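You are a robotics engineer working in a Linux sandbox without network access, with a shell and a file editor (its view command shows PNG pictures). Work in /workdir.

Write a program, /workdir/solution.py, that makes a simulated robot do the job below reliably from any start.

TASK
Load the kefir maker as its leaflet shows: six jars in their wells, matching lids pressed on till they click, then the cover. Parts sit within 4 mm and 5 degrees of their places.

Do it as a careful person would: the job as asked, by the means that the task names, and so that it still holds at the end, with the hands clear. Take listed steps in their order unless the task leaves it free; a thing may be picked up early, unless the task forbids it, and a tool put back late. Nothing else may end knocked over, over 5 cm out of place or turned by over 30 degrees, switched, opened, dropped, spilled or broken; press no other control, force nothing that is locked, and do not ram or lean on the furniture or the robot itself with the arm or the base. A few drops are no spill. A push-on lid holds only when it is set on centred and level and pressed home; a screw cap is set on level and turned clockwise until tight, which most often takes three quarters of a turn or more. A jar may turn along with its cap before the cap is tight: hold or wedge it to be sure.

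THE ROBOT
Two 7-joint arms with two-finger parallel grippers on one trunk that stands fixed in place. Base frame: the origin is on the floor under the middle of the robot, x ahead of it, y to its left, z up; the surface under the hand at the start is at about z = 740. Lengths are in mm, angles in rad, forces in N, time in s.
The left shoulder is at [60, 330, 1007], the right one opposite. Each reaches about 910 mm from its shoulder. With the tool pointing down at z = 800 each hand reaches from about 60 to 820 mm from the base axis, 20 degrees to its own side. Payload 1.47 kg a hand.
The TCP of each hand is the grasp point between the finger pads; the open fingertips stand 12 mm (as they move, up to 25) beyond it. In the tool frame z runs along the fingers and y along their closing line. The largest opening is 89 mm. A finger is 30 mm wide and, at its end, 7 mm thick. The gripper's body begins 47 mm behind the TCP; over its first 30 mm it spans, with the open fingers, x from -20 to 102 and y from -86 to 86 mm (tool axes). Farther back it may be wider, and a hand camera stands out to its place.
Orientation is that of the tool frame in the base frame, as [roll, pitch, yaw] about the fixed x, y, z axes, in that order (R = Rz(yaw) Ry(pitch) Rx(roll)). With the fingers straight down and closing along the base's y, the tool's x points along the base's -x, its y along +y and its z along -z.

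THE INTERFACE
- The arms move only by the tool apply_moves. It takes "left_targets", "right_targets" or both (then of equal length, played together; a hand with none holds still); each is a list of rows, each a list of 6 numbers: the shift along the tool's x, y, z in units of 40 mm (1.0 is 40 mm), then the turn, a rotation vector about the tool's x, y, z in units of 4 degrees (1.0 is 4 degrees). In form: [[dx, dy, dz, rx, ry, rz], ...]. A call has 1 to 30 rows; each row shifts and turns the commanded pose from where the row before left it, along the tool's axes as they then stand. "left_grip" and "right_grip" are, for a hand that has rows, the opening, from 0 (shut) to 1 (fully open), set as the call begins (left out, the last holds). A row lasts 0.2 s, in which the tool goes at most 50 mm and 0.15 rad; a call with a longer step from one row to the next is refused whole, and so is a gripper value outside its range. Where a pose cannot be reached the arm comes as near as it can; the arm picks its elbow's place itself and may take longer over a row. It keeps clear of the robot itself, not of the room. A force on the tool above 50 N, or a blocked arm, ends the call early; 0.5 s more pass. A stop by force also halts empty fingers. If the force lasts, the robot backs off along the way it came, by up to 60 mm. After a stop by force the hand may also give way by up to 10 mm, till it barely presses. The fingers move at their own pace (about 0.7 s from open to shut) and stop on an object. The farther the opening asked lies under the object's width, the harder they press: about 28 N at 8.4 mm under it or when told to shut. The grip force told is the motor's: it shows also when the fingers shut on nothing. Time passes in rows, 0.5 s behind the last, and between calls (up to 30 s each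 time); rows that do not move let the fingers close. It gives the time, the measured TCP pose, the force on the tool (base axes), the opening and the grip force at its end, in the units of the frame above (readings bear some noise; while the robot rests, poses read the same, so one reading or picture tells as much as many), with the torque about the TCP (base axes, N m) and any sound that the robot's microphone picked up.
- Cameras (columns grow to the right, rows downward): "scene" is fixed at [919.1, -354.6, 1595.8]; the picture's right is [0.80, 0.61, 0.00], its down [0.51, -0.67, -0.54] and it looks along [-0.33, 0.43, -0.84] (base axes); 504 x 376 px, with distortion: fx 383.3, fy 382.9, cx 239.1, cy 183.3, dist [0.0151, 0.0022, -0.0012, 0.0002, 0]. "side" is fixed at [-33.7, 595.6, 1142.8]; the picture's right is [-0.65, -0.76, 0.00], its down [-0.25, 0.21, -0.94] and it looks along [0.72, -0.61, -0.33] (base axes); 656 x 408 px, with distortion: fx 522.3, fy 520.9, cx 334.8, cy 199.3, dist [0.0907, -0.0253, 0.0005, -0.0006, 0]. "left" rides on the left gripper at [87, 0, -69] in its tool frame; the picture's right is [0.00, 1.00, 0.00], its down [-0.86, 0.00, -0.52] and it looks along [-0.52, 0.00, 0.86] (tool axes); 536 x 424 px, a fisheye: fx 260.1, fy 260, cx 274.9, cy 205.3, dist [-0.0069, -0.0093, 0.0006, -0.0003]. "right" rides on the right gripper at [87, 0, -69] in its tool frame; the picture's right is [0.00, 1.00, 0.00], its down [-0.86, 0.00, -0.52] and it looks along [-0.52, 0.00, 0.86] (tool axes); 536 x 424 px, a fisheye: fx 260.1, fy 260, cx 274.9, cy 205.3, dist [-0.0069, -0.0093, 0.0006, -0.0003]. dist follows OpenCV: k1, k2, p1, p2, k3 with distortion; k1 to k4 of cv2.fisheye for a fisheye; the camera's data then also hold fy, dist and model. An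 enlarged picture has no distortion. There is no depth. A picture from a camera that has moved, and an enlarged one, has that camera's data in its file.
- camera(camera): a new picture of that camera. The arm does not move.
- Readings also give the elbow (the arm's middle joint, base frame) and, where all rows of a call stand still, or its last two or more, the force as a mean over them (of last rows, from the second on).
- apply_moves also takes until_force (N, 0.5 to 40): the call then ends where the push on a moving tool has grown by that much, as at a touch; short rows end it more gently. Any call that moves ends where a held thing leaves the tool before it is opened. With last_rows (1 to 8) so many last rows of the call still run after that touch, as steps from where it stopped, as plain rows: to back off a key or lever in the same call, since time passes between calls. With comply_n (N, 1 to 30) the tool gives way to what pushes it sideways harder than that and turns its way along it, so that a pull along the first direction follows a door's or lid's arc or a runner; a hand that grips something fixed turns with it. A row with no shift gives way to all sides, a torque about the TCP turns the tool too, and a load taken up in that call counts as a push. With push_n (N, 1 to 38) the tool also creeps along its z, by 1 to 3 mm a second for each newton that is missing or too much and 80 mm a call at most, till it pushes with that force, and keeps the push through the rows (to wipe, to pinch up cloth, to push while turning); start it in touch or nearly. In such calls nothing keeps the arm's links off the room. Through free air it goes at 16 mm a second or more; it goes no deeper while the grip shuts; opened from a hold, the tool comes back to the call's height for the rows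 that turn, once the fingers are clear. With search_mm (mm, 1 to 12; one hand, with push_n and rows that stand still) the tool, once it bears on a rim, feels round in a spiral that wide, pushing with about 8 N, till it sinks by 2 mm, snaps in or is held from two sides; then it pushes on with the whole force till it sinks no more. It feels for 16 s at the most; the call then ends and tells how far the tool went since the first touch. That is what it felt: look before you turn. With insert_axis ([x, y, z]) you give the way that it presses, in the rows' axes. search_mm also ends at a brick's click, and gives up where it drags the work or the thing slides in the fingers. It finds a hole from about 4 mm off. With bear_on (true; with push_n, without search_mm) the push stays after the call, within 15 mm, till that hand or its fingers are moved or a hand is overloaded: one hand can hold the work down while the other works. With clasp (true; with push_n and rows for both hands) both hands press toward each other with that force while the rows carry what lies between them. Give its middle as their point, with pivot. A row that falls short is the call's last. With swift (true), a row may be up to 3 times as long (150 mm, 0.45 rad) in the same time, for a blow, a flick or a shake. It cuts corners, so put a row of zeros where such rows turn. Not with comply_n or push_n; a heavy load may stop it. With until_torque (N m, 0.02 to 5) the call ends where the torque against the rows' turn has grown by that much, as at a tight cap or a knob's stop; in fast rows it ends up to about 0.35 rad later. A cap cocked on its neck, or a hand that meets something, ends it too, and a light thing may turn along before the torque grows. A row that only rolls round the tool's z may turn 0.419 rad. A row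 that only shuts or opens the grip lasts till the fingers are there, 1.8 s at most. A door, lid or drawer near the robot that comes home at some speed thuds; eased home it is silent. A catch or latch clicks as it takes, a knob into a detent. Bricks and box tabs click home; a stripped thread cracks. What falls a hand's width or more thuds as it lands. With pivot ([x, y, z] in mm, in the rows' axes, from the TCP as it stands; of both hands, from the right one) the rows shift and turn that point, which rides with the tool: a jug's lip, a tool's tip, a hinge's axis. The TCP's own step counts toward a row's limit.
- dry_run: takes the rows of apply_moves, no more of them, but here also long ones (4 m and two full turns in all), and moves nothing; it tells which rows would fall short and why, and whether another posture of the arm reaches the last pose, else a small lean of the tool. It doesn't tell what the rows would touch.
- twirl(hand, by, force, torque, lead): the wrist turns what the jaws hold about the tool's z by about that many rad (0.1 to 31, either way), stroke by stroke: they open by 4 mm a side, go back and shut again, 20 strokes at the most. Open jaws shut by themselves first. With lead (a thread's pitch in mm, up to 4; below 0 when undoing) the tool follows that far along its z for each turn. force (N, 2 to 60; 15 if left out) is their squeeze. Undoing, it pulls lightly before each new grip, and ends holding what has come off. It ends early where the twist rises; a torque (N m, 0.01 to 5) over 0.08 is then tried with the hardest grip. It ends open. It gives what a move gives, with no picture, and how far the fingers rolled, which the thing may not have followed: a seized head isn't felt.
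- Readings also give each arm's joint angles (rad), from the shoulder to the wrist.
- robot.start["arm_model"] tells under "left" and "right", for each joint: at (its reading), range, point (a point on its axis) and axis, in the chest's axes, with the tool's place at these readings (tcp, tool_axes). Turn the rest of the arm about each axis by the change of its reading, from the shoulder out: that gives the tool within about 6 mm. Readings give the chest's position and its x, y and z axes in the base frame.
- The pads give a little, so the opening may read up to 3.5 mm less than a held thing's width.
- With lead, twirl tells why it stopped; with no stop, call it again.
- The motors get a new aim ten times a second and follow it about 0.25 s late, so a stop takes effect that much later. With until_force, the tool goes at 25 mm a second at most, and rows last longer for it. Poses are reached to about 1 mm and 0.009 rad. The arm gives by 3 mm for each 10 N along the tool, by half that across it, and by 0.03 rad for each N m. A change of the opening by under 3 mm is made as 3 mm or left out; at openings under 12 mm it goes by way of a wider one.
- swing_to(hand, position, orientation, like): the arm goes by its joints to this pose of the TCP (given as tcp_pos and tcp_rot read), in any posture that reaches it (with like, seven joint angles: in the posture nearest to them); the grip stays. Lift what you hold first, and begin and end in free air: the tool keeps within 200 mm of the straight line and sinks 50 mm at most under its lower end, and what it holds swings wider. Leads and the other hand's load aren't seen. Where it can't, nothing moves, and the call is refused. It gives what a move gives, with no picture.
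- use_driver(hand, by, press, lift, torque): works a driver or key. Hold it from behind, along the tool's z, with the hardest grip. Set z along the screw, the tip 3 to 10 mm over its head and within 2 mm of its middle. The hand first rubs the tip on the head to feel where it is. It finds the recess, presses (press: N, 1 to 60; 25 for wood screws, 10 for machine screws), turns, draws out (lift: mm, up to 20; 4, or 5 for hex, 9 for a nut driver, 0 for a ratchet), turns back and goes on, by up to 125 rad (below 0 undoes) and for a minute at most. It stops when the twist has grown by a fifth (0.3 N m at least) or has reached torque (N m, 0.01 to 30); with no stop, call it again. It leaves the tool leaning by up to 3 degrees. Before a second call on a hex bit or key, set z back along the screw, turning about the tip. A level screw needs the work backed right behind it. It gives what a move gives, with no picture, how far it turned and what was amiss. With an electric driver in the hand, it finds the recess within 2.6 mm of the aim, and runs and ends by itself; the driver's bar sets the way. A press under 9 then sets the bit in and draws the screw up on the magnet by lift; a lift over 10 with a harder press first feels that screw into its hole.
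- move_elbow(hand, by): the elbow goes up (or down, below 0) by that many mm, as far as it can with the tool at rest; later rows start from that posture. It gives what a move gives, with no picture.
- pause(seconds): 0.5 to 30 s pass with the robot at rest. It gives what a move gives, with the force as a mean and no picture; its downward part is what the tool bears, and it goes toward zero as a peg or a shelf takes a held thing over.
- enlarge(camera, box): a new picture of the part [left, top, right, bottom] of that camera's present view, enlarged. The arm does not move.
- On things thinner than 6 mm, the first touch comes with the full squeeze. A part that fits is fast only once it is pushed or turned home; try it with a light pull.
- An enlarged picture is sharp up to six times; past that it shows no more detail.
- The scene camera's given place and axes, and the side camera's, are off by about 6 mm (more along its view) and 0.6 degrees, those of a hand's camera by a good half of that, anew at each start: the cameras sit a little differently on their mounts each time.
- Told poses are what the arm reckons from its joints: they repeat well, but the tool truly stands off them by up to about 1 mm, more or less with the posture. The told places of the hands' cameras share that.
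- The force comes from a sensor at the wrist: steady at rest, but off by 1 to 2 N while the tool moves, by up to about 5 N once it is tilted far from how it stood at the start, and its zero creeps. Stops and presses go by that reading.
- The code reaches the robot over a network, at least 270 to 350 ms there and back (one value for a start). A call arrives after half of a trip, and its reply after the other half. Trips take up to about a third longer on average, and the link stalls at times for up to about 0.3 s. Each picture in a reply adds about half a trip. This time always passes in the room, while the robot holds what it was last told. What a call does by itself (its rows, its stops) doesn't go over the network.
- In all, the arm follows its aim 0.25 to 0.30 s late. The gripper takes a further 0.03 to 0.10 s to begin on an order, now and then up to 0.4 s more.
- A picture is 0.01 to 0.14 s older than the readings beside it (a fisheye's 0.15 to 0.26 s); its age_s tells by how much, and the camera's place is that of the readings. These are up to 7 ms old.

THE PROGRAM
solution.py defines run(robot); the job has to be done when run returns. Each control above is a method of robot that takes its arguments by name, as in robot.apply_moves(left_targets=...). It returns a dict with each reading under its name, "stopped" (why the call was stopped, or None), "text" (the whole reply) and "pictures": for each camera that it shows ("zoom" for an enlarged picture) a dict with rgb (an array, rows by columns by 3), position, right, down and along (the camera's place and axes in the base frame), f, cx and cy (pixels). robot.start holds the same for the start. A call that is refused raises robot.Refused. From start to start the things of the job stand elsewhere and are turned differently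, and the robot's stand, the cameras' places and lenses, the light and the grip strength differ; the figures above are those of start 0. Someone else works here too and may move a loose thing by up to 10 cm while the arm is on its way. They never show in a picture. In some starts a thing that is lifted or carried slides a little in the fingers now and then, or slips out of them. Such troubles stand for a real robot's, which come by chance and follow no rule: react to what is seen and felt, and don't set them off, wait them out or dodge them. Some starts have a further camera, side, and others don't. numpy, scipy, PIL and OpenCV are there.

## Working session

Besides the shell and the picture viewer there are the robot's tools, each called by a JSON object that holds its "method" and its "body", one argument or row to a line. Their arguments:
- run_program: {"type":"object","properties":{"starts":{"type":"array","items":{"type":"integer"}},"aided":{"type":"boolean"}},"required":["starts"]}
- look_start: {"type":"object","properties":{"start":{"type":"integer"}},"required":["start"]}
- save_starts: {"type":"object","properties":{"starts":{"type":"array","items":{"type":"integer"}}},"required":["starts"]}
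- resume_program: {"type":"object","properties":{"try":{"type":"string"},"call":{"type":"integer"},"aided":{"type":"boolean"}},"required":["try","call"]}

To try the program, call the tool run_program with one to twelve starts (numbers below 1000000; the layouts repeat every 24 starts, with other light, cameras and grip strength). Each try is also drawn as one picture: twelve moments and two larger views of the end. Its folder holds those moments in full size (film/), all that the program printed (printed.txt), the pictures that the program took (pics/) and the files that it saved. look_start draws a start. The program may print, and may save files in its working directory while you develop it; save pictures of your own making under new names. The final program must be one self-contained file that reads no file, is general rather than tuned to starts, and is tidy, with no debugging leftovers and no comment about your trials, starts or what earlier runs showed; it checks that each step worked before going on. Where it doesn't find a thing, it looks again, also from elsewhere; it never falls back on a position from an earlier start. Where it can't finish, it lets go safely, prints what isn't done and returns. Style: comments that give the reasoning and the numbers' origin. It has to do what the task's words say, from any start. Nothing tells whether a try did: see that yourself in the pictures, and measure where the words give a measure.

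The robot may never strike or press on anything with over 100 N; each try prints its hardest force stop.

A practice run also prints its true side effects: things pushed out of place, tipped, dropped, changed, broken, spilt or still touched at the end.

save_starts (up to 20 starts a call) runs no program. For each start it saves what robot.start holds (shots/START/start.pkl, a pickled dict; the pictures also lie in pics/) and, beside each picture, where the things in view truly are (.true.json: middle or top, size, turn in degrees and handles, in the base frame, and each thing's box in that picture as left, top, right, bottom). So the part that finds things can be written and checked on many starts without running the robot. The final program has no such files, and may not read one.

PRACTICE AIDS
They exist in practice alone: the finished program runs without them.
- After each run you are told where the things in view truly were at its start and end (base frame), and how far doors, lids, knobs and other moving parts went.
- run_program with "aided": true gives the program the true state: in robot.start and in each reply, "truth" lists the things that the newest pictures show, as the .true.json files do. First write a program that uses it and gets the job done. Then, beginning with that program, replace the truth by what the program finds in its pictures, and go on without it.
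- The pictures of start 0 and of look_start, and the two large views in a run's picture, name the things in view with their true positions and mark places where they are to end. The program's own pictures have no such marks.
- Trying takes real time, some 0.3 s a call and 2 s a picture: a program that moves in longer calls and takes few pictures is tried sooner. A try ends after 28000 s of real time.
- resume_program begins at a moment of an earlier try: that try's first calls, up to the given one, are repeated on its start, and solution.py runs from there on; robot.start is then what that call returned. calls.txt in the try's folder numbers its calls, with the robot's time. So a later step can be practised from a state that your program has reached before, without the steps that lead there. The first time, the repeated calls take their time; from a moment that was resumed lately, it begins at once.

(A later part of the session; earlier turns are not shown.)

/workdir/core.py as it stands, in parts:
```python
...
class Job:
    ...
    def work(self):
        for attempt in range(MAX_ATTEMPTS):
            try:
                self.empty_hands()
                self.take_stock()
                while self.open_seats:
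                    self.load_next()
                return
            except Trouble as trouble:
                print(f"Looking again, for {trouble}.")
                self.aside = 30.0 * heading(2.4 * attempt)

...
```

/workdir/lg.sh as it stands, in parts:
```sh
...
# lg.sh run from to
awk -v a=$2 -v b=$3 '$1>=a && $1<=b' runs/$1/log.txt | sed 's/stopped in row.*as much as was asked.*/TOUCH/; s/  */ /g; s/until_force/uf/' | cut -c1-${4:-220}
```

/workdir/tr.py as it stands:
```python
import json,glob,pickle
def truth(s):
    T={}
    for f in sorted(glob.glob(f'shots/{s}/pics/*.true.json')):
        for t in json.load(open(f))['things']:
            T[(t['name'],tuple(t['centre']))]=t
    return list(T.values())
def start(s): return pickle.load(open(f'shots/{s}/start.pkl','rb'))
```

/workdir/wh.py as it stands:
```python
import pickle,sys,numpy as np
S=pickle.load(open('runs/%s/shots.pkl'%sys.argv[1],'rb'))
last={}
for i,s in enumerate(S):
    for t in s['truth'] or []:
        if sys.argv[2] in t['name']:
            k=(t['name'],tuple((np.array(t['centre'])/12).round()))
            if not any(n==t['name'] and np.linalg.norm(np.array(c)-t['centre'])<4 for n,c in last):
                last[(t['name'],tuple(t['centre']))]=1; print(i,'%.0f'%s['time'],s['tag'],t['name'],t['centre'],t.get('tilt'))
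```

{"method": "run_program", "body": {
  "starts": [25,29,33,34,35,36,37,38],
  "aided": true
}}

```text
start 25: the program ran to its end; ended at 901 s after 426 calls; force stops 0; side effects: none; picture: runs/025_start25/film.png
truly, at the start (base frame, mm): kefir maker middle [457.0, 58.0, 767.0], turned -151.0 degrees; kefir maker cover middle [785.0, 202.0, 782.0], turned -91.0 degrees; cherry kefir jar middle [672.0, -86.0, 775.0], turned 62.0 degrees; cherry kefir jar middle [826.0, -342.0, 775.0], turned 87.0 degrees; plain kefir jar middle [448.0, -280.0, 775.0], turned -111.0 degrees; plain kefir jar middle [501.0, -188.0, 775.0], turned -13.0 degrees; apricot kefir jar middle [755.0, -178.0, 775.0], turned -22.0 degrees; apricot kefir jar middle [608.0, -219.0, 775.0], turned 0.0 degrees; kefir jar lid middle [635.0, 259.0, 747.0], turned 110.0 degrees; kefir jar lid middle [540.0, 327.0, 747.0], turned 8.0 degrees; kefir jar lid middle [741.0, 19.0, 747.0], turned 115.0 degrees; kefir jar lid middle [627.0, 350.0, 747.0], turned 169.0 degrees; kefir jar lid middle [445.0, 275.0, 747.0], turned -4.0 degrees; kefir jar lid middle [655.0, 51.0, 747.0], turned -175.0 degrees; corner post middle [510.0, -362.0, 797.0], turned -90.0 degrees; corner post middle [510.0, -404.0, 797.0], turned -90.0 degrees
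truly, at the end (base frame, mm): kefir maker middle [457.0, 58.0, 767.0], turned -151.0 degrees; kefir maker cover middle [457.0, 58.0, 829.0], turned -152.0 degrees; cherry kefir jar middle [537.0, 61.0, 793.0], turned 62.0 degrees; cherry kefir jar middle [504.0, 125.0, 793.0], turned 75.0 degrees; plain kefir jar middle [475.0, 26.0, 793.0], turned -109.0 degrees; plain kefir jar middle [440.0, 90.0, 793.0], turned -31.0 degrees; apricot kefir jar middle [376.0, 55.0, 793.0], turned 30.0 degrees; apricot kefir jar middle [412.0, -7.0, 793.0], turned 0.0 degrees; kefir jar lid middle [504.0, 125.0, 825.0], turned 117.0 degrees; kefir jar lid middle [537.0, 61.0, 825.0], turned -15.0 degrees; kefir jar lid middle [440.0, 90.0, 825.0], turned 160.0 degrees; kefir jar lid middle [475.0, 26.0, 825.0], turned -177.0 degrees; kefir jar lid middle [376.0, 55.0, 825.0], turned -26.0 degrees; kefir jar lid middle [412.0, -7.0, 825.0], turned -176.0 degrees; corner post middle [510.0, -446.0, 797.0], turned -90.0 degrees; corner post middle [510.0, -488.0, 797.0], turned -90.0 degrees
138:pink jar is not between fingers. | DROP | DROP | DROP | DROP | 900:The kefir maker is loaded and covered. | elbow 1082

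start 29: the program ran to its end; ended at 1821 s after 790 calls; force stops 0; side effects: none; picture: runs/025_start29/film.png
truly, at the start (base frame, mm): kefir maker middle [564.0, -134.0, 767.0], turned -99.0 degrees; kefir maker cover middle [787.0, 127.0, 782.0], turned -88.0 degrees; cherry kefir jar middle [536.0, -327.0, 775.0], turned -30.0 degrees; cherry kefir jar middle [762.0, -319.0, 775.0], turned 61.0 degrees; plain kefir jar middle [731.0, -209.0, 775.0], turned 43.0 degrees; plain kefir jar middle [829.0, -155.0, 775.0], turned -36.0 degrees; apricot kefir jar middle [625.0, -339.0, 775.0], turned 105.0 degrees; apricot kefir jar middle [724.0, -82.0, 775.0], turned -74.0 degrees; kefir jar lid middle [450.0, 197.0, 747.0], turned 19.0 degrees; kefir jar lid middle [559.0, 197.0, 747.0], turned 83.0 degrees; kefir jar lid middle [580.0, 105.0, 747.0], turned 91.0 degrees; kefir jar lid middle [639.0, 194.0, 747.0], turned 91.0 degrees; kefir jar lid middle [476.0, 107.0, 747.0], turned 173.0 degrees; kefir jar lid middle [652.0, 62.0, 747.0], turned 90.0 degrees; corner post middle [510.0, -462.0, 797.0], turned -90.0 degrees; corner post middle [510.0, -504.0, 797.0], turned -90.0 degrees
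truly, at the end (base frame, mm): kefir maker middle [564.0, -134.0, 767.0], turned -99.0 degrees; kefir maker cover middle [565.0, -135.0, 829.0], turned -99.0 degrees; cherry kefir jar middle [540.0, -57.0, 793.0], turned -30.0 degrees; cherry kefir jar middle [612.0, -68.0, 793.0], turned 60.0 degrees; plain kefir jar middle [601.0, -138.0, 793.0], turned 77.0 degrees; plain kefir jar middle [529.0, -127.0, 793.0], turned -5.0 degrees; apricot kefir jar middle [518.0, -200.0, 793.0], turned 105.0 degrees; apricot kefir jar middle [588.0, -211.0, 793.0], turned -74.0 degrees; kefir jar lid middle [540.0, -57.0, 825.0], turned 3.0 degrees; kefir jar lid middle [612.0, -68.0, 825.0], turned 83.0 degrees; kefir jar lid middle [601.0, -138.0, 825.0], turned -67.0 degrees; kefir jar lid middle [529.0, -127.0, 825.0], turned 76.0 degrees; kefir jar lid middle [518.0, -200.0, 825.0], turned -180.0 degrees; kefir jar lid middle [588.0, -211.0, 825.0], turned 98.0 degrees; corner post middle [510.0, -462.0, 797.0], turned -90.0 degrees; corner post middle [510.0, -504.0, 797.0], turned -90.0 degrees
DROP | jar 0/1 z55 | DROP | DROP | 747:white lid lies upside down. | 799:white lid lies upside down. | lid 180/180 z0 | 961:white lid lies upside down. | 1011:white lid lies upside down. | lid 180/180 z0 | lid 90/88 z-9 | DROP | 1345:white lid lies upside down. | 1396:white lid lies upside down. | lid 180/180 z0 | lid 90/88 z-11 | 1820:The kefir maker is loaded and covered. | elbow 979

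start 33: the program ran to its end; ended at 1111 s after 508 calls; force stops 0; side effects: none; picture: runs/025_start33/film.png
truly, at the start (base frame, mm): kefir maker middle [540.0, -21.0, 767.0], turned -90.0 degrees; kefir maker cover middle [740.0, 205.0, 782.0], turned -90.0 degrees; cherry kefir jar middle [543.0, -211.0, 775.0], turned 0.0 degrees; cherry kefir jar middle [875.0, -237.0, 775.0], turned 28.0 degrees; plain kefir jar middle [453.0, -250.0, 775.0], turned -99.0 degrees; plain kefir jar middle [686.0, -189.0, 775.0], turned 28.0 degrees; apricot kefir jar middle [796.0, 0.0, 775.0], turned -86.0 degrees; apricot kefir jar middle [726.0, -280.0, 775.0], turned -82.0 degrees; kefir jar lid middle [427.0, 190.0, 747.0], turned 175.0 degrees; kefir jar lid middle [432.0, 292.0, 747.0], turned -98.0 degrees; kefir jar lid middle [400.0, 68.0, 747.0], turned 96.0 degrees; kefir jar lid middle [570.0, 319.0, 747.0], turned -176.0 degrees; kefir jar lid middle [510.0, 196.0, 747.0], turned 97.0 degrees; kefir jar lid middle [593.0, 178.0, 747.0], turned -96.0 degrees; corner post middle [460.0, -362.0, 797.0], turned -90.0 degrees; corner post middle [460.0, -404.0, 797.0], turned -90.0 degrees
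truly, at the end (base frame, mm): kefir maker middle [540.0, -21.0, 767.0], turned -90.0 degrees; kefir maker cover middle [541.0, -22.0, 829.0], turned -90.0 degrees; cherry kefir jar middle [577.0, 51.0, 793.0], turned 37.0 degrees; cherry kefir jar middle [505.0, 52.0, 793.0], turned 29.0 degrees; plain kefir jar middle [504.0, -21.0, 793.0], turned -61.0 degrees; plain kefir jar middle [576.0, -21.0, 793.0], turned 12.0 degrees; apricot kefir jar middle [576.0, -93.0, 793.0], turned -63.0 degrees; apricot kefir jar middle [504.0, -93.0, 793.0], turned -29.0 degrees; kefir jar lid middle [505.0, 52.0, 825.0], turned -178.0 degrees; kefir jar lid middle [577.0, 51.0, 825.0], turned -111.0 degrees; kefir jar lid middle [504.0, -21.0, 825.0], turned 112.0 degrees; kefir jar lid middle [576.0, -21.0, 825.0], turned -124.0 degrees; kefir jar lid middle [504.0, -93.0, 825.0], turned 82.0 degrees; kefir jar lid middle [576.0, -93.0, 825.0], turned -112.0 degrees; corner post middle [460.0, -446.0, 797.0], turned -90.0 degrees; corner post middle [460.0, -488.0, 797.0], turned -90.0 degrees
DROP | jar 56/53 z26 | 279:pink jar is not between fingers. | DROP | DROP | jar 0/0 z0 | DROP | 1110:The kefir maker is loaded and covered. | elbow 1094

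start 34: the program ran to its end; ended at 1076 s after 487 calls; force stops 0; side effects: none; picture: runs/025_start34/film.png
truly, at the start (base frame, mm): kefir maker middle [506.0, -55.0, 767.0], turned -92.0 degrees; kefir maker cover middle [740.0, 155.0, 782.0], turned -90.0 degrees; cherry kefir jar middle [733.0, -134.0, 775.0], turned -109.0 degrees; cherry kefir jar middle [591.0, -313.0, 775.0], turned -90.0 degrees; plain kefir jar middle [347.0, -248.0, 775.0], turned 151.0 degrees; plain kefir jar middle [603.0, -226.0, 775.0], turned -96.0 degrees; apricot kefir jar middle [789.0, -52.0, 775.0], turned 166.0 degrees; apricot kefir jar middle [878.0, -282.0, 775.0], turned -159.0 degrees; kefir jar lid middle [553.0, 140.0, 747.0], turned 97.0 degrees; kefir jar lid middle [455.0, 260.0, 747.0], turned 173.0 degrees; kefir jar lid middle [497.0, -272.0, 747.0], turned 166.0 degrees; kefir jar lid middle [589.0, 244.0, 747.0], turned 86.0 degrees; kefir jar lid middle [430.0, 137.0, 747.0], turned 4.0 degrees; kefir jar lid middle [654.0, -35.0, 747.0], turned -113.0 degrees; corner post middle [460.0, -412.0, 797.0], turned -90.0 degrees; corner post middle [460.0, -454.0, 797.0], turned -90.0 degrees
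truly, at the end (base frame, mm): kefir maker middle [506.0, -55.0, 767.0], turned -92.0 degrees; kefir maker cover middle [506.0, -56.0, 829.0], turned -92.0 degrees; cherry kefir jar middle [545.0, 15.0, 793.0], turned 38.0 degrees; cherry kefir jar middle [474.0, 18.0, 793.0], turned -90.0 degrees; plain kefir jar middle [470.0, -54.0, 793.0], turned 121.0 degrees; plain kefir jar middle [543.0, -57.0, 793.0], turned -58.0 degrees; apricot kefir jar middle [468.0, -125.0, 793.0], turned -157.0 degrees; apricot kefir jar middle [540.0, -129.0, 793.0], turned -121.0 degrees; kefir jar lid middle [545.0, 15.0, 825.0], turned 97.0 degrees; kefir jar lid middle [474.0, 18.0, 825.0], turned -156.0 degrees; kefir jar lid middle [543.0, -57.0, 825.0], turned 166.0 degrees; kefir jar lid middle [470.0, -54.0, 825.0], turned 92.0 degrees; kefir jar lid middle [468.0, -125.0, 825.0], turned -3.0 degrees; kefir jar lid middle [540.0, -129.0, 825.0], turned -95.0 degrees; corner post middle [460.0, -456.0, 797.0], turned -90.0 degrees; corner post middle [460.0, -414.0, 797.0], turned -88.0 degrees
DROP | DROP | DROP | jar 90/92 z-1 | DROP | jar 53/48 z33 | 1075:The kefir maker is loaded and covered. | elbow 1095

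start 35: the program ran to its end; ended at 2813 s after 1144 calls; force stops 0; side effects: none; picture: runs/025_start35/film.png
truly, at the start (base frame, mm): kefir maker middle [502.0, 35.0, 767.0], turned -6.0 degrees; kefir maker cover middle [738.0, 278.0, 782.0], turned -89.0 degrees; cherry kefir jar middle [759.0, -140.0, 775.0], turned 126.0 degrees; cherry kefir jar middle [516.0, -144.0, 775.0], turned 20.0 degrees; plain kefir jar middle [652.0, -208.0, 775.0], turned 29.0 degrees; plain kefir jar middle [713.0, 48.0, 775.0], turned -179.0 degrees; apricot kefir jar middle [390.0, -143.0, 775.0], turned 166.0 degrees; apricot kefir jar middle [794.0, -278.0, 775.0], turned 102.0 degrees; kefir jar lid middle [610.0, 278.0, 747.0], turned 90.0 degrees; kefir jar lid middle [385.0, 250.0, 747.0], turned 65.0 degrees; kefir jar lid middle [557.0, 206.0, 747.0], turned -3.0 degrees; kefir jar lid middle [545.0, 377.0, 747.0], turned -109.0 degrees; kefir jar lid middle [422.0, 355.0, 747.0], turned 54.0 degrees; kefir jar lid middle [471.0, 271.0, 747.0], turned -93.0 degrees; corner post middle [460.0, -312.0, 797.0], turned -90.0 degrees; corner post middle [460.0, -354.0, 797.0], turned -90.0 degrees
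truly, at the end (base frame, mm): kefir maker middle [502.0, 35.0, 767.0], turned -6.0 degrees; kefir maker cover middle [738.0, 278.0, 782.0], turned -89.0 degrees; cherry kefir jar middle [427.0, 7.0, 793.0], turned 141.0 degrees; cherry kefir jar middle [434.0, 78.0, 793.0], turned 13.0 degrees; plain kefir jar middle [499.0, -1.0, 793.0], turned 29.0 degrees; plain kefir jar middle [506.0, 71.0, 793.0], turned 151.0 degrees; apricot kefir jar middle [571.0, -8.0, 793.0], turned -179.0 degrees; apricot kefir jar middle [577.0, 63.0, 793.0], turned 159.0 degrees; kefir jar lid middle [427.0, 7.0, 825.0], turned 52.0 degrees; kefir jar lid middle [475.0, -182.0, 767.0], turned 128.0 degrees; kefir jar lid middle [557.0, 206.0, 747.0], turned -3.0 degrees; kefir jar lid middle [545.0, 377.0, 747.0], turned -109.0 degrees; kefir jar lid middle [422.0, 355.0, 747.0], turned 54.0 degrees; kefir jar lid middle [471.0, 271.0, 747.0], turned -93.0 degrees; corner post middle [460.0, -438.0, 797.0], turned -90.0 degrees; corner post middle [460.0, -396.0, 797.0], turned -90.0 degrees
g outside); | lid 116/119 z-10 | 1313:arm was blocked (hand on something outside); | lid 116/121 z-10 | 1408:right arm fell short. | lid 0/5 z77 | lid 116/120 z-10 | 1591:pink lid lies upside down. | 1641:pink lid lies upside down. | lid 180/180 z0 | 1793:pink lid lies upside down. | 1841:pink lid lies upside down. | lid 180/180 z0 | lid 90/84 z-11 | DROP | 2177:pink lid lies upside down. | 2229:pink lid lies upside down. | lid 180/180 z0 | lid 90/95 z-11 | 2432:fingers met something on their way to pink l | lid 90/84 z-11 | 2528:fingers met something on their way to pink l | lid 90/94 z-11 | 2690:pink lid lies upside down. | lid 180/180 z0 | 2813:Not in place: pink lid, white lid, white lid | elbow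 1014

start 36: the program ran to its end; ended at 2992 s after 1185 calls; force stops 0; side effects: pp post0 tipped; pp post0 was pushed out of place; picture: runs/025_start36/film.png
truly, at the start (base frame, mm): kefir maker middle [591.0, -59.0, 767.0], turned -89.0 degrees; kefir maker cover middle [788.0, 154.0, 782.0], turned -89.0 degrees; cherry kefir jar middle [701.0, -301.0, 775.0], turned 17.0 degrees; cherry kefir jar middle [814.0, -265.0, 775.0], turned 63.0 degrees; plain kefir jar middle [611.0, -315.0, 775.0], turned -94.0 degrees; plain kefir jar middle [750.0, -182.0, 775.0], turned 166.0 degrees; apricot kefir jar middle [596.0, -238.0, 775.0], turned 9.0 degrees; apricot kefir jar middle [474.0, -331.0, 775.0], turned -8.0 degrees; kefir jar lid middle [572.0, 156.0, 747.0], turned 101.0 degrees; kefir jar lid middle [433.0, 110.0, 747.0], turned 51.0 degrees; kefir jar lid middle [748.0, -71.0, 747.0], turned -87.0 degrees; kefir jar lid middle [655.0, 189.0, 747.0], turned 82.0 degrees; kefir jar lid middle [503.0, 243.0, 747.0], turned 0.0 degrees; kefir jar lid middle [652.0, 112.0, 747.0], turned 90.0 degrees; corner post middle [510.0, -412.0, 797.0], turned -90.0 degrees; corner post middle [510.0, -454.0, 797.0], turned -90.0 degrees
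truly, at the end (base frame, mm): kefir maker middle [591.0, -59.0, 767.0], turned -89.0 degrees; kefir maker cover middle [788.0, 154.0, 782.0], turned -89.0 degrees; cherry kefir jar middle [625.0, 14.0, 793.0], turned 17.0 degrees; cherry kefir jar middle [554.0, 12.0, 793.0], turned 55.0 degrees; plain kefir jar middle [626.0, -59.0, 793.0], turned 30.0 degrees; plain kefir jar middle [555.0, -61.0, 793.0], turned -156.0 degrees; apricot kefir jar middle [525.0, -254.0, 766.0], turned 135.0 degrees; apricot kefir jar middle [474.0, -330.0, 775.0], turned -8.0 degrees; kefir jar lid middle [572.0, 156.0, 747.0], turned 101.0 degrees; kefir jar lid middle [433.0, 110.0, 747.0], turned 51.0 degrees; kefir jar lid middle [748.0, -71.0, 747.0], turned -87.0 degrees; kefir jar lid middle [655.0, 189.0, 747.0], turned 82.0 degrees; kefir jar lid middle [503.0, 243.0, 747.0], turned 0.0 degrees; kefir jar lid middle [652.0, 112.0, 747.0], turned 90.0 degrees; corner post middle [510.0, -454.0, 797.0], turned -90.0 degrees; corner post middle [510.0, -496.0, 797.0], turned -91.0 degrees
ne z18 | jar 70/None z132 | 2005:no white jar can be brought to its place. | jar 68/None z129 | jar 0/None z0 | 2107:no white jar can be brought to its place. | jar 67/None z128 | jar 0/None z0 | 2207:no white jar can be brought to its place. | 2247:no white jar can be brought to its place. | jar 180/165 z0 | 2345:fingers met something on their way to white  | jar 180/167 z0 | 2441:fingers met something on their way to white  | jar 0/None z4 | jar 0/None z0 | 2544:no white jar can be brought to its place. | jar 0/None z4 | jar 0/None z0 | jar 0/None z0 | 2666:no white jar can be brought to its place. | jar 180/174 z0 | jar 90/86 z-10 | DROP | 2991:Not in place: yellow jar, yellow jar, pink l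 | elbow 1050

start 37: the program ran to its end; ended at 1612 s after 690 calls; force stops 0; side effects: none; picture: runs/025_start37/film.png
truly, at the start (base frame, mm): kefir maker middle [528.0, -59.0, 767.0], turned -93.0 degrees; kefir maker cover middle [740.0, 155.0, 782.0], turned -90.0 degrees; cherry kefir jar middle [777.0, -198.0, 775.0], turned 83.0 degrees; cherry kefir jar middle [857.0, -298.0, 775.0], turned 127.0 degrees; plain kefir jar middle [387.0, -242.0, 775.0], turned 104.0 degrees; plain kefir jar middle [722.0, -281.0, 775.0], turned 91.0 degrees; apricot kefir jar middle [545.0, -243.0, 775.0], turned -83.0 degrees; apricot kefir jar middle [649.0, -243.0, 775.0], turned 79.0 degrees; kefir jar lid middle [598.0, 208.0, 747.0], turned 92.0 degrees; kefir jar lid middle [585.0, 308.0, 747.0], turned -161.0 degrees; kefir jar lid middle [723.0, -37.0, 747.0], turned 36.0 degrees; kefir jar lid middle [463.0, 176.0, 747.0], turned 164.0 degrees; kefir jar lid middle [370.0, 184.0, 747.0], turned -173.0 degrees; kefir jar lid middle [580.0, 128.0, 747.0], turned 76.0 degrees; corner post middle [460.0, -412.0, 797.0], turned -90.0 degrees; corner post middle [460.0, -454.0, 797.0], turned -90.0 degrees
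truly, at the end (base frame, mm): kefir maker middle [528.0, -59.0, 767.0], turned -93.0 degrees; kefir maker cover middle [530.0, -59.0, 829.0], turned -93.0 degrees; cherry kefir jar middle [568.0, 11.0, 793.0], turned 83.0 degrees; cherry kefir jar middle [496.0, 15.0, 793.0], turned -23.0 degrees; plain kefir jar middle [493.0, -56.0, 793.0], turned 119.0 degrees; plain kefir jar middle [565.0, -61.0, 793.0], turned 47.0 degrees; apricot kefir jar middle [489.0, -129.0, 793.0], turned -83.0 degrees; apricot kefir jar middle [561.0, -134.0, 793.0], turned 82.0 degrees; kefir jar lid middle [568.0, 11.0, 825.0], turned 92.0 degrees; kefir jar lid middle [496.0, 15.0, 825.0], turned 177.0 degrees; kefir jar lid middle [565.0, -61.0, 825.0], turned 43.0 degrees; kefir jar lid middle [493.0, -56.0, 825.0], turned -166.0 degrees; kefir jar lid middle [489.0, -129.0, 825.0], turned -173.0 degrees; kefir jar lid middle [561.0, -134.0, 825.0], turned 76.0 degrees; corner post middle [460.0, -454.0, 797.0], turned -90.0 degrees; corner post middle [460.0, -412.0, 797.0], turned -90.0 degrees
DROP | jar 90/93 z-8 | DROP | DROP | jar 0/1 z55 | DROP | jar 90/88 z-10 | 821:right arm fell short by 54 mm. | jar 90/93 z-10 | jar 90/89 z-11 | 1136:yellow jar is not between fingers. | 1197:yellow jar is not between fingers. | 1611:The kefir maker is loaded and covered. | elbow 1069

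start 38: the program ran to its end; ended at 1257 s after 545 calls; force stops 0; side effects: none; picture: runs/025_start38/film.png
truly, at the start (base frame, mm): kefir maker middle [405.0, -66.0, 767.0], turned -3.0 degrees; kefir maker cover middle [740.0, 155.0, 782.0], turned -90.0 degrees; cherry kefir jar middle [651.0, -141.0, 775.0], turned -21.0 degrees; cherry kefir jar middle [774.0, -216.0, 775.0], turned 30.0 degrees; plain kefir jar middle [316.0, -307.0, 775.0], turned -56.0 degrees; plain kefir jar middle [636.0, -233.0, 775.0], turned -118.0 degrees; apricot kefir jar middle [768.0, -16.0, 775.0], turned 148.0 degrees; apricot kefir jar middle [593.0, -27.0, 775.0], turned -3.0 degrees; kefir jar lid middle [607.0, 182.0, 747.0], turned -134.0 degrees; kefir jar lid middle [518.0, 210.0, 747.0], turned 98.0 degrees; kefir jar lid middle [455.0, 107.0, 747.0], turned 161.0 degrees; kefir jar lid middle [602.0, 268.0, 747.0], turned 90.0 degrees; kefir jar lid middle [317.0, 186.0, 747.0], turned -134.0 degrees; kefir jar lid middle [588.0, 82.0, 747.0], turned 89.0 degrees; corner post middle [460.0, -412.0, 797.0], turned -90.0 degrees; corner post middle [460.0, -454.0, 797.0], turned -90.0 degrees
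truly, at the end (base frame, mm): kefir maker middle [405.0, -66.0, 767.0], turned -3.0 degrees; kefir maker cover middle [406.0, -67.0, 829.0], turned 177.0 degrees; cherry kefir jar middle [335.0, -26.0, 793.0], turned -18.0 degrees; cherry kefir jar middle [331.0, -98.0, 793.0], turned -129.0 degrees; plain kefir jar middle [403.0, -103.0, 793.0], turned -56.0 degrees; plain kefir jar middle [408.0, -30.0, 793.0], turned -19.0 degrees; apricot kefir jar middle [476.0, -106.0, 793.0], turned 148.0 degrees; apricot kefir jar middle [479.0, -34.0, 793.0], turned -3.0 degrees; kefir jar lid middle [331.0, -98.0, 825.0], turned -36.0 degrees; kefir jar lid middle [335.0, -26.0, 825.0], turned 165.0 degrees; kefir jar lid middle [408.0, -30.0, 825.0], turned 152.0 degrees; kefir jar lid middle [403.0, -103.0, 825.0], turned 105.0 degrees; kefir jar lid middle [479.0, -34.0, 825.0], turned -134.0 degrees; kefir jar lid middle [476.0, -106.0, 825.0], turned 82.0 degrees; corner post middle [460.0, -454.0, 797.0], turned -90.0 degrees; corner post middle [460.0, -412.0, 797.0], turned -90.0 degrees
DROP | jar 90/90 z-1 | jar 90/91 z-6 | DROP | DROP | jar 90/85 z-9 | DROP | 1211:cover doesn't sit right. | 1256:The kefir maker is loaded and covered. | elbow 1010
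```

```bash
cd /workdir; cat /tmp/f1.txt | tr '\n' ';' | cut -c1-1400; echo; grep -a "DROP\|Looking\|choose\|measure_stray\|truth\|spot_strays" runs/025_start36/log.txt | sed 's/  */ /g; s/Looking again, for//' | cut -c1-230 | awk '$1>150 && $1<1300' | head -70
```

```text
0 13 49 8 7 8 35 8 | 8 9 8 9 9 8 | 17 |;1 13 10 38 10 10 26 10 | 14 13 24 13 12 14 | 14 |;2 13 6 7 7 37 7 7 | 9 9 6 9 27 6 | 7 |;3 13 7 6 12 6 12 7 | 25 6 6 6 6 6 | 12 |;4 13 6 22 6 37 7 48 | 7 7 6 7 6 27 | 24 |;5 13 8 23 13 49 8 23 | 7 13 11 17 7 11 | 14 |;6 13 12 999 25 77 25 25 | 14 14 10 14 11 48 | 16 |;7 13 37 37 37 45 37 50 | 22 20 18 28 18 18 | 22 |;8 13 45 10 8 39 38 16 | 8 9 8 9 10 15 | 6 |;9 13 5 57 5 5 53 8 | 4 6 5 6 5 6 | 6 |;10 13 23 9 8 8 44 53 | 8 8 9 8 8 8 | 7 |;11 13 26 6 7 24 6 28 | 10 7 8 9 9 8 | 12 |;12 13 7 39 8 22 7 7 | 13 6 19 27 13 30 | 12 |;13 13 30 49 10 13 11 11 | 16 12 21 10 10 12 | 7 |;14 13 16 34 16 16 48 15 | 19 16 15 18 15 16 | 13 |;15 13 22 7 7 24 8 15 | 12 8 7 8 7 28 | 7 |;16 13 19 35 9 22 9 9 | 20 9 7 17 7 9 | 12 |;17 13 33 13 17 19 12 13 | 16 14 12 13 12 12 | 11 |;18 13 5 6 6 11 5 35 | 9 8 6 13 13 5 | 9 |;19 13 8 7 25 22 8 25 | 15 7 7 7 7 6 | 7 |;20 13 6 6 22 23 6 37 | 10 6 6 10 10 12 | 7 |;21 13 11 31 10 51 10 17 | 9 11 21 11 9 9 | 6 |;22 13 5 5 5 5 35 19 | 7 5 5 8 4 8 | 7 |;23 13 9 9 60 9 9 36 | 7 8 12 6 7 8 | 6 |;

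 154.1 **  drop.
 190.1 spot_strays [F[590.8 -59. 739.7]/-88.6] => [pink jar[575.2 -62.7 800.9] lean 67.8, pink jar[577.5 -60.2 815. ] lean 79.8, pink jar[624.7 14.9 793.5] lean 8.8]
 227.9 measure_stray [pink jar[575.2 -62.7 800.9] lean 67.8] => pink jar[575.8 -62.6 800.5] lean 66.3
 227.9 truth cherry kefir jar [544.0, -59.0, 815.0] 68 err [-0.4 0.8 -0.2]
 240.2 choose => plan 52 right pink jar[575.8 -62.6 800.5] lean 66.3 P[529.7 -56.4 824.6]/-7/70 -> pink jar[ 447.7 -229.9 741.7] lean 3.7 P[ 454.4 -230.6 793.6]/-7/0
 261.9 **  the pink jar had to be set down anew.
 314.2 choose => plan 1 right pink jar[ 450. -232. 740.] P[ 450. -232. 806.5]/15/0 -> pink jar[553.1 12.1 757.5] P[553.1 12.1 824. ]/15/0
 327.5 DROP pink jar 9 16 [ 457.5 -175.4 912.2]
 333.2 **  drop.
 369.3 spot_strays [F[591.1 -59.1 739.3]/-88.5] => [pink jar[ 452.7 -204.2 769.4] lean 93.7]
 407.0 measure_stray [pink jar[ 452.7 -204.2 769.4] lean 93.7] => pink jar[ 452.9 -204.7 766. ] lean 88.8
 407.0 truth cherry kefir jar [447.0, -239.0, 766.0] 90 err [-0.8 -0.6 0.7]
 418.3 choose => plan 59 right pink jar[ 452.9 -204.7 766. ] lean 88.8 P[ 445.8 -243. 781.7]/82/30 -> pink jar[ 387.5 -111.1 748.5] lean 19.1 P[ 386.5 -108.8 790.4]/60/-40
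 442.4 **  the pink jar had to be set down anew.
 491.0 choose => plan 3 left pink jar[ 396. -106. 740.] P[ 396. -106. 806.5]/-60/0 -> pink jar[553.2 11.9 757.4] P[553.2 11.9 823.9]/-38/0
 529.7 choose => plan 5 right white jar[ 610. -316. 740.] P[ 610. -316. 806.5]/68/0 -> white jar[555.4 -59.6 758. ] P[555.4 -59.6 824.5]/68/0
 543.5 DROP white jar 9 15 [ 585.4 -263. 911.4]
 547.8 **  drop.
 600.3 choose => plan 10 right white jar[ 752. -182. 740.] P[ 751.1 -182.2 808.8]/15/10 -> white jar[555. -59.6 757.5] P[554.5 -60.4 826.2]/53/10
 633.5 choose => plan 32 right white jar[ 536. -366. 740.] P[ 536. -366. 806.5]/-45/0 -> white jar[626.6 -58.4 758. ] P[626.6 -58.4 824.5]/-45/0
 640.2 **  the fingers met something on their way to the white jar.
 693.3 choose => plan 41 right white jar[ 536. -366. 740.] P[ 536. -366. 806.5]/7/0 -> white jar[627.1 -58.1 757.4] P[627.1 -58.1 824. ]/45/0
 697.0 **  the white jar is not where it was.
 735.0 spot_strays [F[590.9 -59. 739.5]/-88.5] => [white jar[ 537.2 -360.2 804.4] lean 128.9, white jar[914. 113.4 756.4] lean 89.5, white jar[554.8 -63.7 797.9] lean 15.8]
 773.6 measure_stray [white jar[ 537.2 -360.2 804.4] lean 128.9] => white jar[ 537.3 -364.8 814.9] lean 167.7
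 773.6 truth plain kefir jar [537.0, -368.0, 775.0] 180 err [-0.7 -4.2 5.2]
 784.7 choose => plan 208 right white jar[ 537.3 -364.8 814.9] lean 167.7 P[ 537.7 -377.3 795.1]/-75/-40 -> white jar[ 705.3 -272.5 766. ] lean 88.6 P[ 726.4 -278.2 774.6]/-7/40
 792.8 **  the fingers met something on their way to the white jar.
 831.2 spot_strays [F[591.1 -58.8 739.5]/-88.5] => [white jar[ 541.4 -406.3 763.3] lean 45.4, white jar[ 918.3 -169.3 754.1] lean 83.6, white jar[ 906.6 -427.5 767.8] lean 100.1, white jar[914.3 167.8 749.4] lean 35.2]
 868.4 measure_stray [white jar[ 541.4 -406.3 763.3] lean 45.4] => white jar[ 536.5 -365. 815. ] lean 167.1
 868.4 truth plain kefir jar [537.0, -368.0, 775.0] 180 err [ 0.3 -4.9 5.4]
 879.4 choose => plan 227 right white jar[ 536.5 -365. 815. ] lean 167.1 P[ 533.7 -386.4 790.2]/75/70 -> white jar[ 406.1 -216.5 775.3] lean 97.8 P[ 383.5 -237.3 787. ]/38/0
 886.5 **  the fingers met something on their way to the white jar.
 924.9 spot_strays [F[591.1 -59. 739.7]/-88.6] => [white jar[ 544. -391.4 755. ] lean 29.6, white jar[ 569.3 -430.6 776.6] lean 99.1]
 961.3 measure_stray [white jar[ 544. -391.4 755. ] lean 29.6] => white jar[ 537.5 -368.3 812.4] lean 176.6
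 961.3 truth plain kefir jar [537.0, -368.0, 775.0] 180 err [-1.5 0.4 2. ]
 972.7 choose => plan 230 right white jar[ 537.5 -368.3 812.4] lean 176.6 P[ 540.8 -367.6 791.9]/0/-40 -> white jar[ 706. -289.9 769.9] lean 93.2 P[ 725.6 -283.9 773.2]/15/50
 979.4 **  the fingers met something on their way to the white jar.
1016.6 spot_strays [F[591. -58.9 739.6]/-88.5] => [white jar[ 903.3 -426.1 770.4] lean 102.7, white jar[ 544.2 -415.3 762.7] lean 53.2, white jar[916. 165.6 746.2] lean 32.1, white jar[900. 137.7 792.1] lean 58.4]
1053.9 measure_stray [white jar[ 903.3 -426.1 770.4] lean 102.7] => None
1053.9 truth fence panel [715.0, -475.0, 793.0] 0 err None
1077.6 measure_stray [white jar[ 544.2 -415.3 762.7] lean 53.2] => white jar[ 535.8 -363.4 815.5] lean 158.3
1077.6 truth plain kefir jar [537.0, -368.0, 775.0] 180 err [ 2.9 -7.8 7.6]
1087.6 choose => plan 257 right white jar[ 535.8 -363.4 815.5] lean 158.3 P[ 541.2 -380.9 797.4]/-75/-40 -> white jar[ 657.9 -292.3 765.8] lean 88.4 P[ 672.6 -310.3 776.9]/-53/30
1095.4 **  the fingers met something on their way to the white jar.
1133.7 spot_strays [F[591.1 -58.9 739.8]/-88.5] => [white jar[1008.2 -447.4 758.8] lean 87.9]
1170.8 measure_stray [white jar[1008.2 -447.4 758.8] lean 87.9] => None
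1170.8 truth planter leaflet [966.0, -640.0, 883.0] 0 err None
1170.8 choose => None
1170.8 **  no white jar can be brought to its place.
1208.4 spot_strays [F[591.1 -59. 739.2]/-88.6] => [white jar[ 958.2 -450.5 754.4] lean 77.9, white jar[913.2 112.4 756.2] lean 90.6, white jar[ 543.2 -385.6 770.7] lean 30.0]
1245.3 measure_stray [white jar[ 958.2 -450.5 754.4] lean 77.9] => None
1245.3 truth fence panel [715.0, -475.0, 793.0] 0 err None
1273.1 measure_stray [white jar[913.2 112.4 756.2] lean 90.6] => None
1273.1 truth kefir maker cover [788.0, 154.0, 782.0] 0 err None
```

```bash
cd /workdir && python3 wh.py 025_start36 post | head -20; grep -a "DROP\|Looking\|choose => p\|measure_stray.*=> w\|TOUCH\|asked\|grip': 0.0" runs/025_start36/log.txt | sed 's/stopped in row.*as much as was asked.*/TOUCH/; s/  */ /g; s/Looking again, for//' | cut -c1-200 | awk '$1>1270 && $1<1800' | head -40; cat f1.py
```

```text
0 21 take_stock corner post [510.0, -412.0, 797.0] 0
0 21 take_stock corner post [510.0, -454.0, 797.0] 0
217 1917 take_stock corner post [451.0, -322.0, 1005.0] 71
218 1921 take_stock corner post [670.0, -302.0, 1005.0] 71
219 1924 take_stock corner post [551.0, -102.0, 1004.0] 71
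220 1937 take_stock corner post [435.0, -493.0, 1008.0] 58
223 1967 fetch_stray corner post [617.0, -143.0, 889.0] 41
224 1972 fetch_stray corner post [657.0, -129.0, 899.0] 71
225 1975 fetch_stray corner post [583.0, -163.0, 908.0] 86
226 1980 fetch_stray corner post [666.0, -14.0, 888.0] 40
227 1992 fetch_stray corner post [669.0, -465.0, 889.0] 40
228 1997 fetch_stray corner post [875.0, -507.0, 899.0] 70
229 2000 fetch_stray corner post [855.0, -503.0, 908.0] 85
230 2005 fetch_stray corner post [776.0, -406.0, 889.0] 39
231 2016 take_stock corner post [428.0, -269.0, 1003.0] 70
232 2020 take_stock corner post [648.0, -249.0, 1003.0] 70
233 2023 take_stock corner post [528.0, -49.0, 1003.0] 70
237 2068 fetch_stray corner post [671.0, -415.0, 888.0] 39
238 2072 fetch_stray corner post [876.0, -455.0, 896.0] 68
239 2075 fetch_stray corner post [826.0, -448.0, 906.0] 84
1300.6 measure_stray [white jar[ 543.2 -385.6 770.7] lean 30.0] => white jar[ 537.7 -363.8 815.5] lean 162.3
1318.3 r {'until_force': 6.0} [ 532.4 -387.7 866.8] F [0.1, -0.1, 1.2] op 68.0 0.1 TOUCH
1318.3 **  the fingers met something on their way to the white jar.
1394.2 measure_stray [white jar[ 541.8 -407. 764.3] lean 45.9] => white jar[ 537.3 -367.6 813.1] lean 174.7
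1418.0 l {'until_force': 6.0} [ 530.9 -367. 855. ] F [0.9, -0.7, 1.0] op 68.0 0.1 TOUCH
1418.0 **  the fingers met something on their way to the white jar.
1488.9 measure_stray [white jar[ 536.9 -359.5 811.8] lean 123.7] => white jar[ 538.6 -364. 815.6] lean 158.6
1506.8 r {'until_force': 6.0} [ 529.3 -389. 867.8] F [0.2, 0.2, 2.3] op 68.0 0.0 TOUCH
1506.8 **  the fingers met something on their way to the white jar.
1582.1 measure_stray [white jar[ 538.7 -362.6 805.8] lean 133.7] => white jar[ 536.7 -364.5 815.1] lean 166.3
1599.1 r {'until_force': 6.0} [ 543.4 -375.2 860.4] F [-0.4, -0.9, 0.3] op 68.0 0.0 TOUCH
1599.1 **  the fingers met something on their way to the white jar.
1721.2 **  no white jar can be brought to its place.
1797.6 measure_stray [white jar[ 538. -405.4 758.7] lean 41.8] => white jar[ 537.6 -364.4 815.2] lean 165.6
# offline feasibility over the 24 layouts
from dv import *
from tr import *
class R: pass
class FakeRoom:
    def empty(self,p): return np.ones(len(p),bool)
import sys
for s in range(24):
    T=truth(s); r=R(); r.start=start(s); link=Link(r); arms=[Arm(link,n) for n in HANDS]
    mk=[t for t in T if t['name']=='kefir maker'][0]; maker=Frame(mk['centre'][:2]+[TABLE],turn(np.radians(mk['yaw'])))
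    parts=[]
    for t in T:
        K=JAR if t['name'].endswith('kefir jar') else LID if t['name']=='kefir jar lid' else COVER if t['name']=='kefir maker cover' else None
        if K: parts.append(Part(K,'x',Frame(t['centre'][:2]+[TABLE],turn(np.radians(t['yaw'])))))
    seats=[Seat(k,c,xy) for k in (JAR,LID) for c,xy in WELLS]
    out=[]
    for K in (JAR,LID,COVER):
        loose=[p for p in parts if [JAR,LID,COVER].index(p.kind)>=[JAR,LID,COVER].index(K)]
        seated=[x.part(maker) for x in seats if x.kind is JAR or K is COVER]
        P=Planner(maker,loose+seated,FakeRoom(),[])
        goals=[x.part(maker) for x in seats if x.kind is K] or [Seat(COVER,'g',np.zeros(2)).part(maker)]
        for p in loose:
            if p.kind is K:
                pl=P.loadings(arms,[p],goals)
                cs=[min([x.cost for x in pl if x.goal is g]+[999]) for g in goals]
                out.append('%d'%max(cs))
        out.append('|')
    print(s,len(parts),' '.join(out),flush=True)
```

```bash
cd /workdir && grep -a "DROP\|Looking\|choose\|truth\|asked\|blocked\|grip': 0.0" runs/025_start35/log.txt | sed 's/stopped in row.*as much as was asked.*/TOUCH/; s/  */ /g; s/Looking again, for//' | cut -c1-210 | awk '$1>900' | grep -v "lies upside" | head -80
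```

```text
 928.6 truth kefir jar lid [510.0, -70.0, 767.0] 114 err [-0.6 0.7 0.7]
 937.9 choose => plan 285 right pink lid[508.5 -76.1 770.8] lean 114.6 P[507.6 -82.9 777.4]/82/70 -> pink lid[ 530.6 -199.9 757.1] lean 175.4 P[ 534.3 -198.9 765.8]/15/0
 948.1 r {'until_force': 6.0} [520.3 -81. 801.4] F [0.4, -0.8, -0.2] op 70.1 0.1 stopped in row 20 (right hand): the arm was blocked (hand on something outside); the commanded pose is now the measured one
 948.1 **  the right arm stopped: stopped in row 20 (right hand): the arm was blocked (hand on something outside); the commanded pose is now the measured one.
1019.5 truth kefir jar lid [510.0, -70.0, 767.0] 114 err [-2. 0.6 0.3]
1029.1 choose => plan 308 right pink lid[506.7 -75.9 770.7] lean 117.4 P[506.2 -83. 777. ]/82/70 -> pink lid[ 528.3 -199.9 760.7] lean 166.9 P[ 528.7 -200.4 770.1]/15/20
1039.2 r {'until_force': 6.0} [514.5 -79.5 800.1] F [0.4, -0.2, -0.3] op 70.1 0.0 stopped in row 20 (right hand): the arm was blocked (hand on something outside); the commanded pose is now the measured one
1039.2 **  the right arm stopped: stopped in row 20 (right hand): the arm was blocked (hand on something outside); the commanded pose is now the measured one.
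1111.0 truth kefir jar lid [510.0, -70.0, 767.0] 114 err [ 0.4 -0.1 0.2]
1120.6 choose => plan 336 right pink lid[509.1 -76.6 770.8] lean 118.8 P[508.6 -83.7 776.8]/82/70 -> pink lid[ 531. -199.3 759.3] lean 170.5 P[ 534.3 -198.9 768. ]/15/0
1130.7 r {'until_force': 6.0} [518.7 -84.2 800.5] F [0.4, -0.2, -0.1] op 70.1 0.1 stopped in row 20 (right hand): the arm was blocked (hand on something outside); the commanded pose is now the measured one
1130.7 **  the right arm stopped: stopped in row 20 (right hand): the arm was blocked (hand on something outside); the commanded pose is now the measured one.
1201.6 truth kefir jar lid [511.0, -70.0, 767.0] 114 err [-0.4 0.3 0.3]
1211.4 choose => plan 367 right pink lid[509.1 -76.1 770.9] lean 118.0 P[508.8 -83.2 777. ]/82/70 -> pink lid[ 528.4 -199.8 760.6] lean 167.2 P[ 528.7 -200.4 770. ]/15/20
1221.5 r {'until_force': 6.0} [520.3 -83.8 799.2] F [0.9, -0.3, 0.0] op 70.1 0.0 stopped in row 20 (right hand): the arm was blocked (hand on something outside); the commanded pose is now the measured one
1221.5 **  the right arm stopped: stopped in row 20 (right hand): the arm was blocked (hand on something outside); the commanded pose is now the measured one.
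1294.1 truth kefir jar lid [516.0, -71.0, 767.0] 116 err [-1.5 0.4 0.2]
1303.5 choose => plan 387 right pink lid[513.5 -77.1 770.8] lean 119.2 P[512.7 -84.2 776.9]/82/70 -> pink lid[ 491.1 -199.5 759.2] lean 170.7 P[ 494.3 -198.9 767.9]/15/0
1313.8 r {'until_force': 6.0} [520.2 -79. 796.1] F [0.6, -0.7, 0.2] op 70.1 0.2 stopped in row 20 (right hand): the arm was blocked (hand on something outside); the commanded pose is now the measured one
1313.8 **  the right arm stopped: stopped in row 20 (right hand): the arm was blocked (hand on something outside); the commanded pose is now the measured one.
1386.5 truth kefir jar lid [516.0, -71.0, 767.0] 116 err [-0.5 0.1 -0. ]
1398.3 choose => plan 415 right pink lid[514.5 -77.2 770.8] lean 120.7 P[513.7 -84.4 776.7]/82/70 -> pink lid[ 491.3 -199.4 759.8] lean 169.2 P[ 494.3 -198.9 768.6]/15/0
1408.5 **  the right arm fell short.
1478.7 truth kefir jar lid [427.0, 7.0, 825.0] 0 err [ 0.7 0. -0.2]
1504.9 truth kefir jar lid [520.0, -72.0, 767.0] 116 err [-2.4 1.3 0. ]
1514.6 choose => plan 447 right pink lid[516.4 -77.1 770.7] lean 119.7 P[515.8 -84.3 776.7]/82/70 -> pink lid[ 561.1 -199.4 759.4] lean 170.0 P[ 564.3 -198.9 768.2]/15/0
1526.5 r {'right_grip': 0.0} [516.9 -84.1 778.5] F [0.5, -0.8, 0.3] op 54.1 27.4 
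1536.1 r {'until_force': 6.0} [ 563.7 -198.8 765.1] F [0.2, -0.5, 0.2] op 54.1 27.0 TOUCH
1539.9 **  the pink lid had to be set down anew.
1587.6 choose => plan 18 right pink lid[ 558. -198. 740.] P[ 558. -198. 765.2]/15/0 -> pink lid[434.5 78.7 817.1] P[434.5 78.7 842.3]/38/0
1635.8 choose => plan 24 left pink lid[ 556. -198. 740.] P[ 555.5 -197.2 767.5]/-60/10 -> pink lid[434.7 78.8 817.2] P[434.1 79.5 844.6]/-53/10
1708.2 truth kefir jar lid [557.0, -200.0, 747.0] 180 err [-0.2 -0.9 0.5]
1719.6 choose => plan 180 right pink lid[ 556.8 -200.9 755. ] lean 180.0 P[ 558.4 -198. 769.7]/60/-30 -> pink lid[ 456.2 -136.5 766.8] lean 90.0 P[ 448.9 -149.3 770.1]/60/60
1731.0 r {'right_grip': 0.0} [ 558.1 -197.9 769.8] F [0.0, -0.4, 0.0] op 53.6 27.7 
1740.3 r {'until_force': 6.0} [ 448.6 -147.8 768.3] F [0.3, -0.7, -0.1] op 53.1 26.6 TOUCH
1744.2 **  the pink lid had to be set down anew.
1788.4 choose => plan 16 left pink lid[ 480. -104. 740.] P[ 480. -104. 765.2]/-60/0 -> pink lid[434.4 78.8 817.1] P[434.4 78.8 842.3]/-53/0
1837.8 choose => plan 24 right pink lid[ 478. -102. 740.] P[ 477.4 -102.6 767.5]/45/10 -> pink lid[434.3 78.7 817.1] P[433.6 78.2 844.5]/38/10
1910.0 truth kefir jar lid [479.0, -103.0, 747.0] 180 err [-1.6 0.6 0.5]
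1921.9 choose => plan 195 right pink lid[ 477.4 -102.4 755. ] lean 180.0 P[ 477.4 -105.7 769.7]/-90/-30 -> pink lid[ 612.8 -181.9 766.8] lean 90.0 P[ 598.5 -185.8 770.1]/15/60
1934.2 r {'right_grip': 0.0} [ 479.2 -105. 769.4] F [0.1, -0.7, 0.2] op 54.4 27.7 
1945.6 r {'until_force': 6.0} [ 599.6 -185.9 769.1] F [0.2, -0.8, 1.0] op 54.4 28.2 TOUCH
1949.2 **  the pink lid had to be set down anew.
2020.5 truth kefir jar lid [621.0, -183.0, 767.0] 90 err [0.9 0.3 0.6]
2032.1 choose => plan 61 right pink lid[ 614.7 -184.7 766.9] lean 84.1 P[ 621.9 -182.7 777.8]/15/0 -> pink lid[ 536. -141.2 755.1] lean 34.1 P[ 532.4 -142. 767.9]/15/50
2042.6 r {'right_grip': 0.0} [ 621.4 -183.1 777.7] F [0.2, -0.4, 0.2] op 53.6 27.8 
2050.8 r {'until_force': 6.0} [ 531.8 -142.5 769.8] F [0.3, -0.6, 1.0] op 53.6 27.7 TOUCH
2054.4 **  the pink lid had to be set down anew.
2102.7 choose => plan 15 left pink lid[ 530. -138. 740.] P[ 530. -138. 765.2]/-60/0 -> pink lid[434.4 78.7 817. ] P[434.4 78.7 842.2]/-53/0
2115.9 l {'left_grip': 0.0} [ 528.9 -136. 764.1] F [0.5, 0.0, 0.4] op 54.4 27.6 
2120.6 DROP pink lid 19 19 [385.7 142.8 871.5]
2125.1 l {'left_grip': 0.0} [386.2 142.4 870.8] F [0.5, -0.3, 0.6] op 0.0 23.1 
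2125.1 **  drop.
2170.1 choose => plan 21 right pink lid[340. 194. 740.] P[340. 194. 765.2]/128/0 -> pink lid[434.6 78.7 817.3] P[434.6 78.7 842.5]/128/0
2225.2 choose => plan 22 left pink lid[340. 194. 740.] P[340. 194. 765.2]/15/0 -> pink lid[434.4 78.5 817. ] P[434.4 78.5 842.3]/-53/0
2301.7 truth kefir jar lid [337.0, 194.0, 747.0] 180 err [ 1. -1.9 0.5]
2312.0 choose => plan 188 left pink lid[338. 192.1 755. ] lean 180.0 P[337.1 188.9 769.7]/-105/-30 -> pink lid[ 415.4 -164. 766.8] lean 90.0 P[ 406.5 -152.4 770.1]/-53/60
2324.6 l {'left_grip': 0.0} [337.9 189.4 769.4] F [0.7, 0.4, 1.1] op 54.4 28.4 
2334.3 l {'until_force': 6.0} [ 408.6 -152.4 771.6] F [0.7, 0.6, 1.3] op 54.4 27.5 TOUCH
2338.2 **  the pink lid had to be set down anew.
2409.4 truth kefir jar lid [420.0, -171.0, 767.0] 90 err [-1.5 -0.4 0.5]
2421.6 choose => plan 60 right pink lid[ 413.9 -165.4 768.1] lean 94.7 P[ 424.7 -179.5 779.6]/128/60 -> pink lid[ 738.8 -218.5 746.9] lean 14.7 P[ 733.8 -212. 766.3]/128/-20
2432.5 r {'until_force': 6.0} [ 425.5 -179.8 791.4] F [0.7, -0.1, -0.2] op 69.6 0.0 TOUCH
2432.5 **  the fingers met something on their way to the pink lid.
2505.2 truth kefir jar lid [420.0, -171.0, 767.0] 90 err [-1.4 -0.9 0.5]
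2517.9 choose => plan 76 right pink lid[ 414. -166.1 766.7] lean 84.0 P[ 427. -182.8 777.2]/128/70 -> pink lid[ 630. -179.5 741.9] lean 4.1 P[ 630.9 -172.9 764.6]/82/-10
2528.0 r {'until_force': 6.0} [ 426.4 -182.2 818.6] F [0.7, -0.4, -0.4] op 69.6 0.1 TOUCH
2528.0 **  the fingers met something on their way to the pink lid.
2600.5 truth kefir jar lid [420.0, -171.0, 767.0] 90 err [-0.7 0.1 0.4]
2612.9 choose => plan 114 right pink lid[ 423.9 -176.8 767.9] lean 93.8 P[ 413.1 -162.7 779.5]/-53/60 -> pink lid[ 631.1 -181.4 746.4] lean 13.8 P[ 636.2 -188. 765.9]/-53/-20
2624.4 r {'right_grip': 0.0} [ 413. -161.8 779.7] F [0.9, -0.3, -0.2] op 53.6 27.7 
2633.2 r {'until_force': 6.0} [ 636.6 -187.7 766.2] F [0.3, -0.4, 0.6] op 53.6 27.6 TOUCH
2637.1 **  the pink lid had to be set down anew.
2685.8 choose => plan 26 right pink lid[ 628. -180. 740.] P[ 628. -180. 765.2]/98/0 -> pink lid[434.5 78.7 817.3] P[434.5 78.7 842.5]/128/0
2763.1 truth kefir jar lid [631.0, -181.0, 747.0] 180 err [-0.8 -1.2 0.5]
2776.6 choose => plan 184 left pink lid[ 630.2 -182.2 755. ] lean 180.0 P[ 623.8 -178.5 768.8]/-30/50 -> pink lid[ 464. -184.6 766.8] lean 90.0 P[ 453.1 -192.9 774.1]/-142/-40
2789.0 l {'left_grip': 0.0} [ 624.6 -179. 771.7] F [1.2, 0.9, 0.5] op 54.4 28.1 
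2800.6 l {'until_force': 6.0} [ 453.5 -194.3 774. ] F [1.0, 1.1, 2.0] op 54.4 27.6 TOUCH
2804.2 **  the pink lid had to be set down anew.
```

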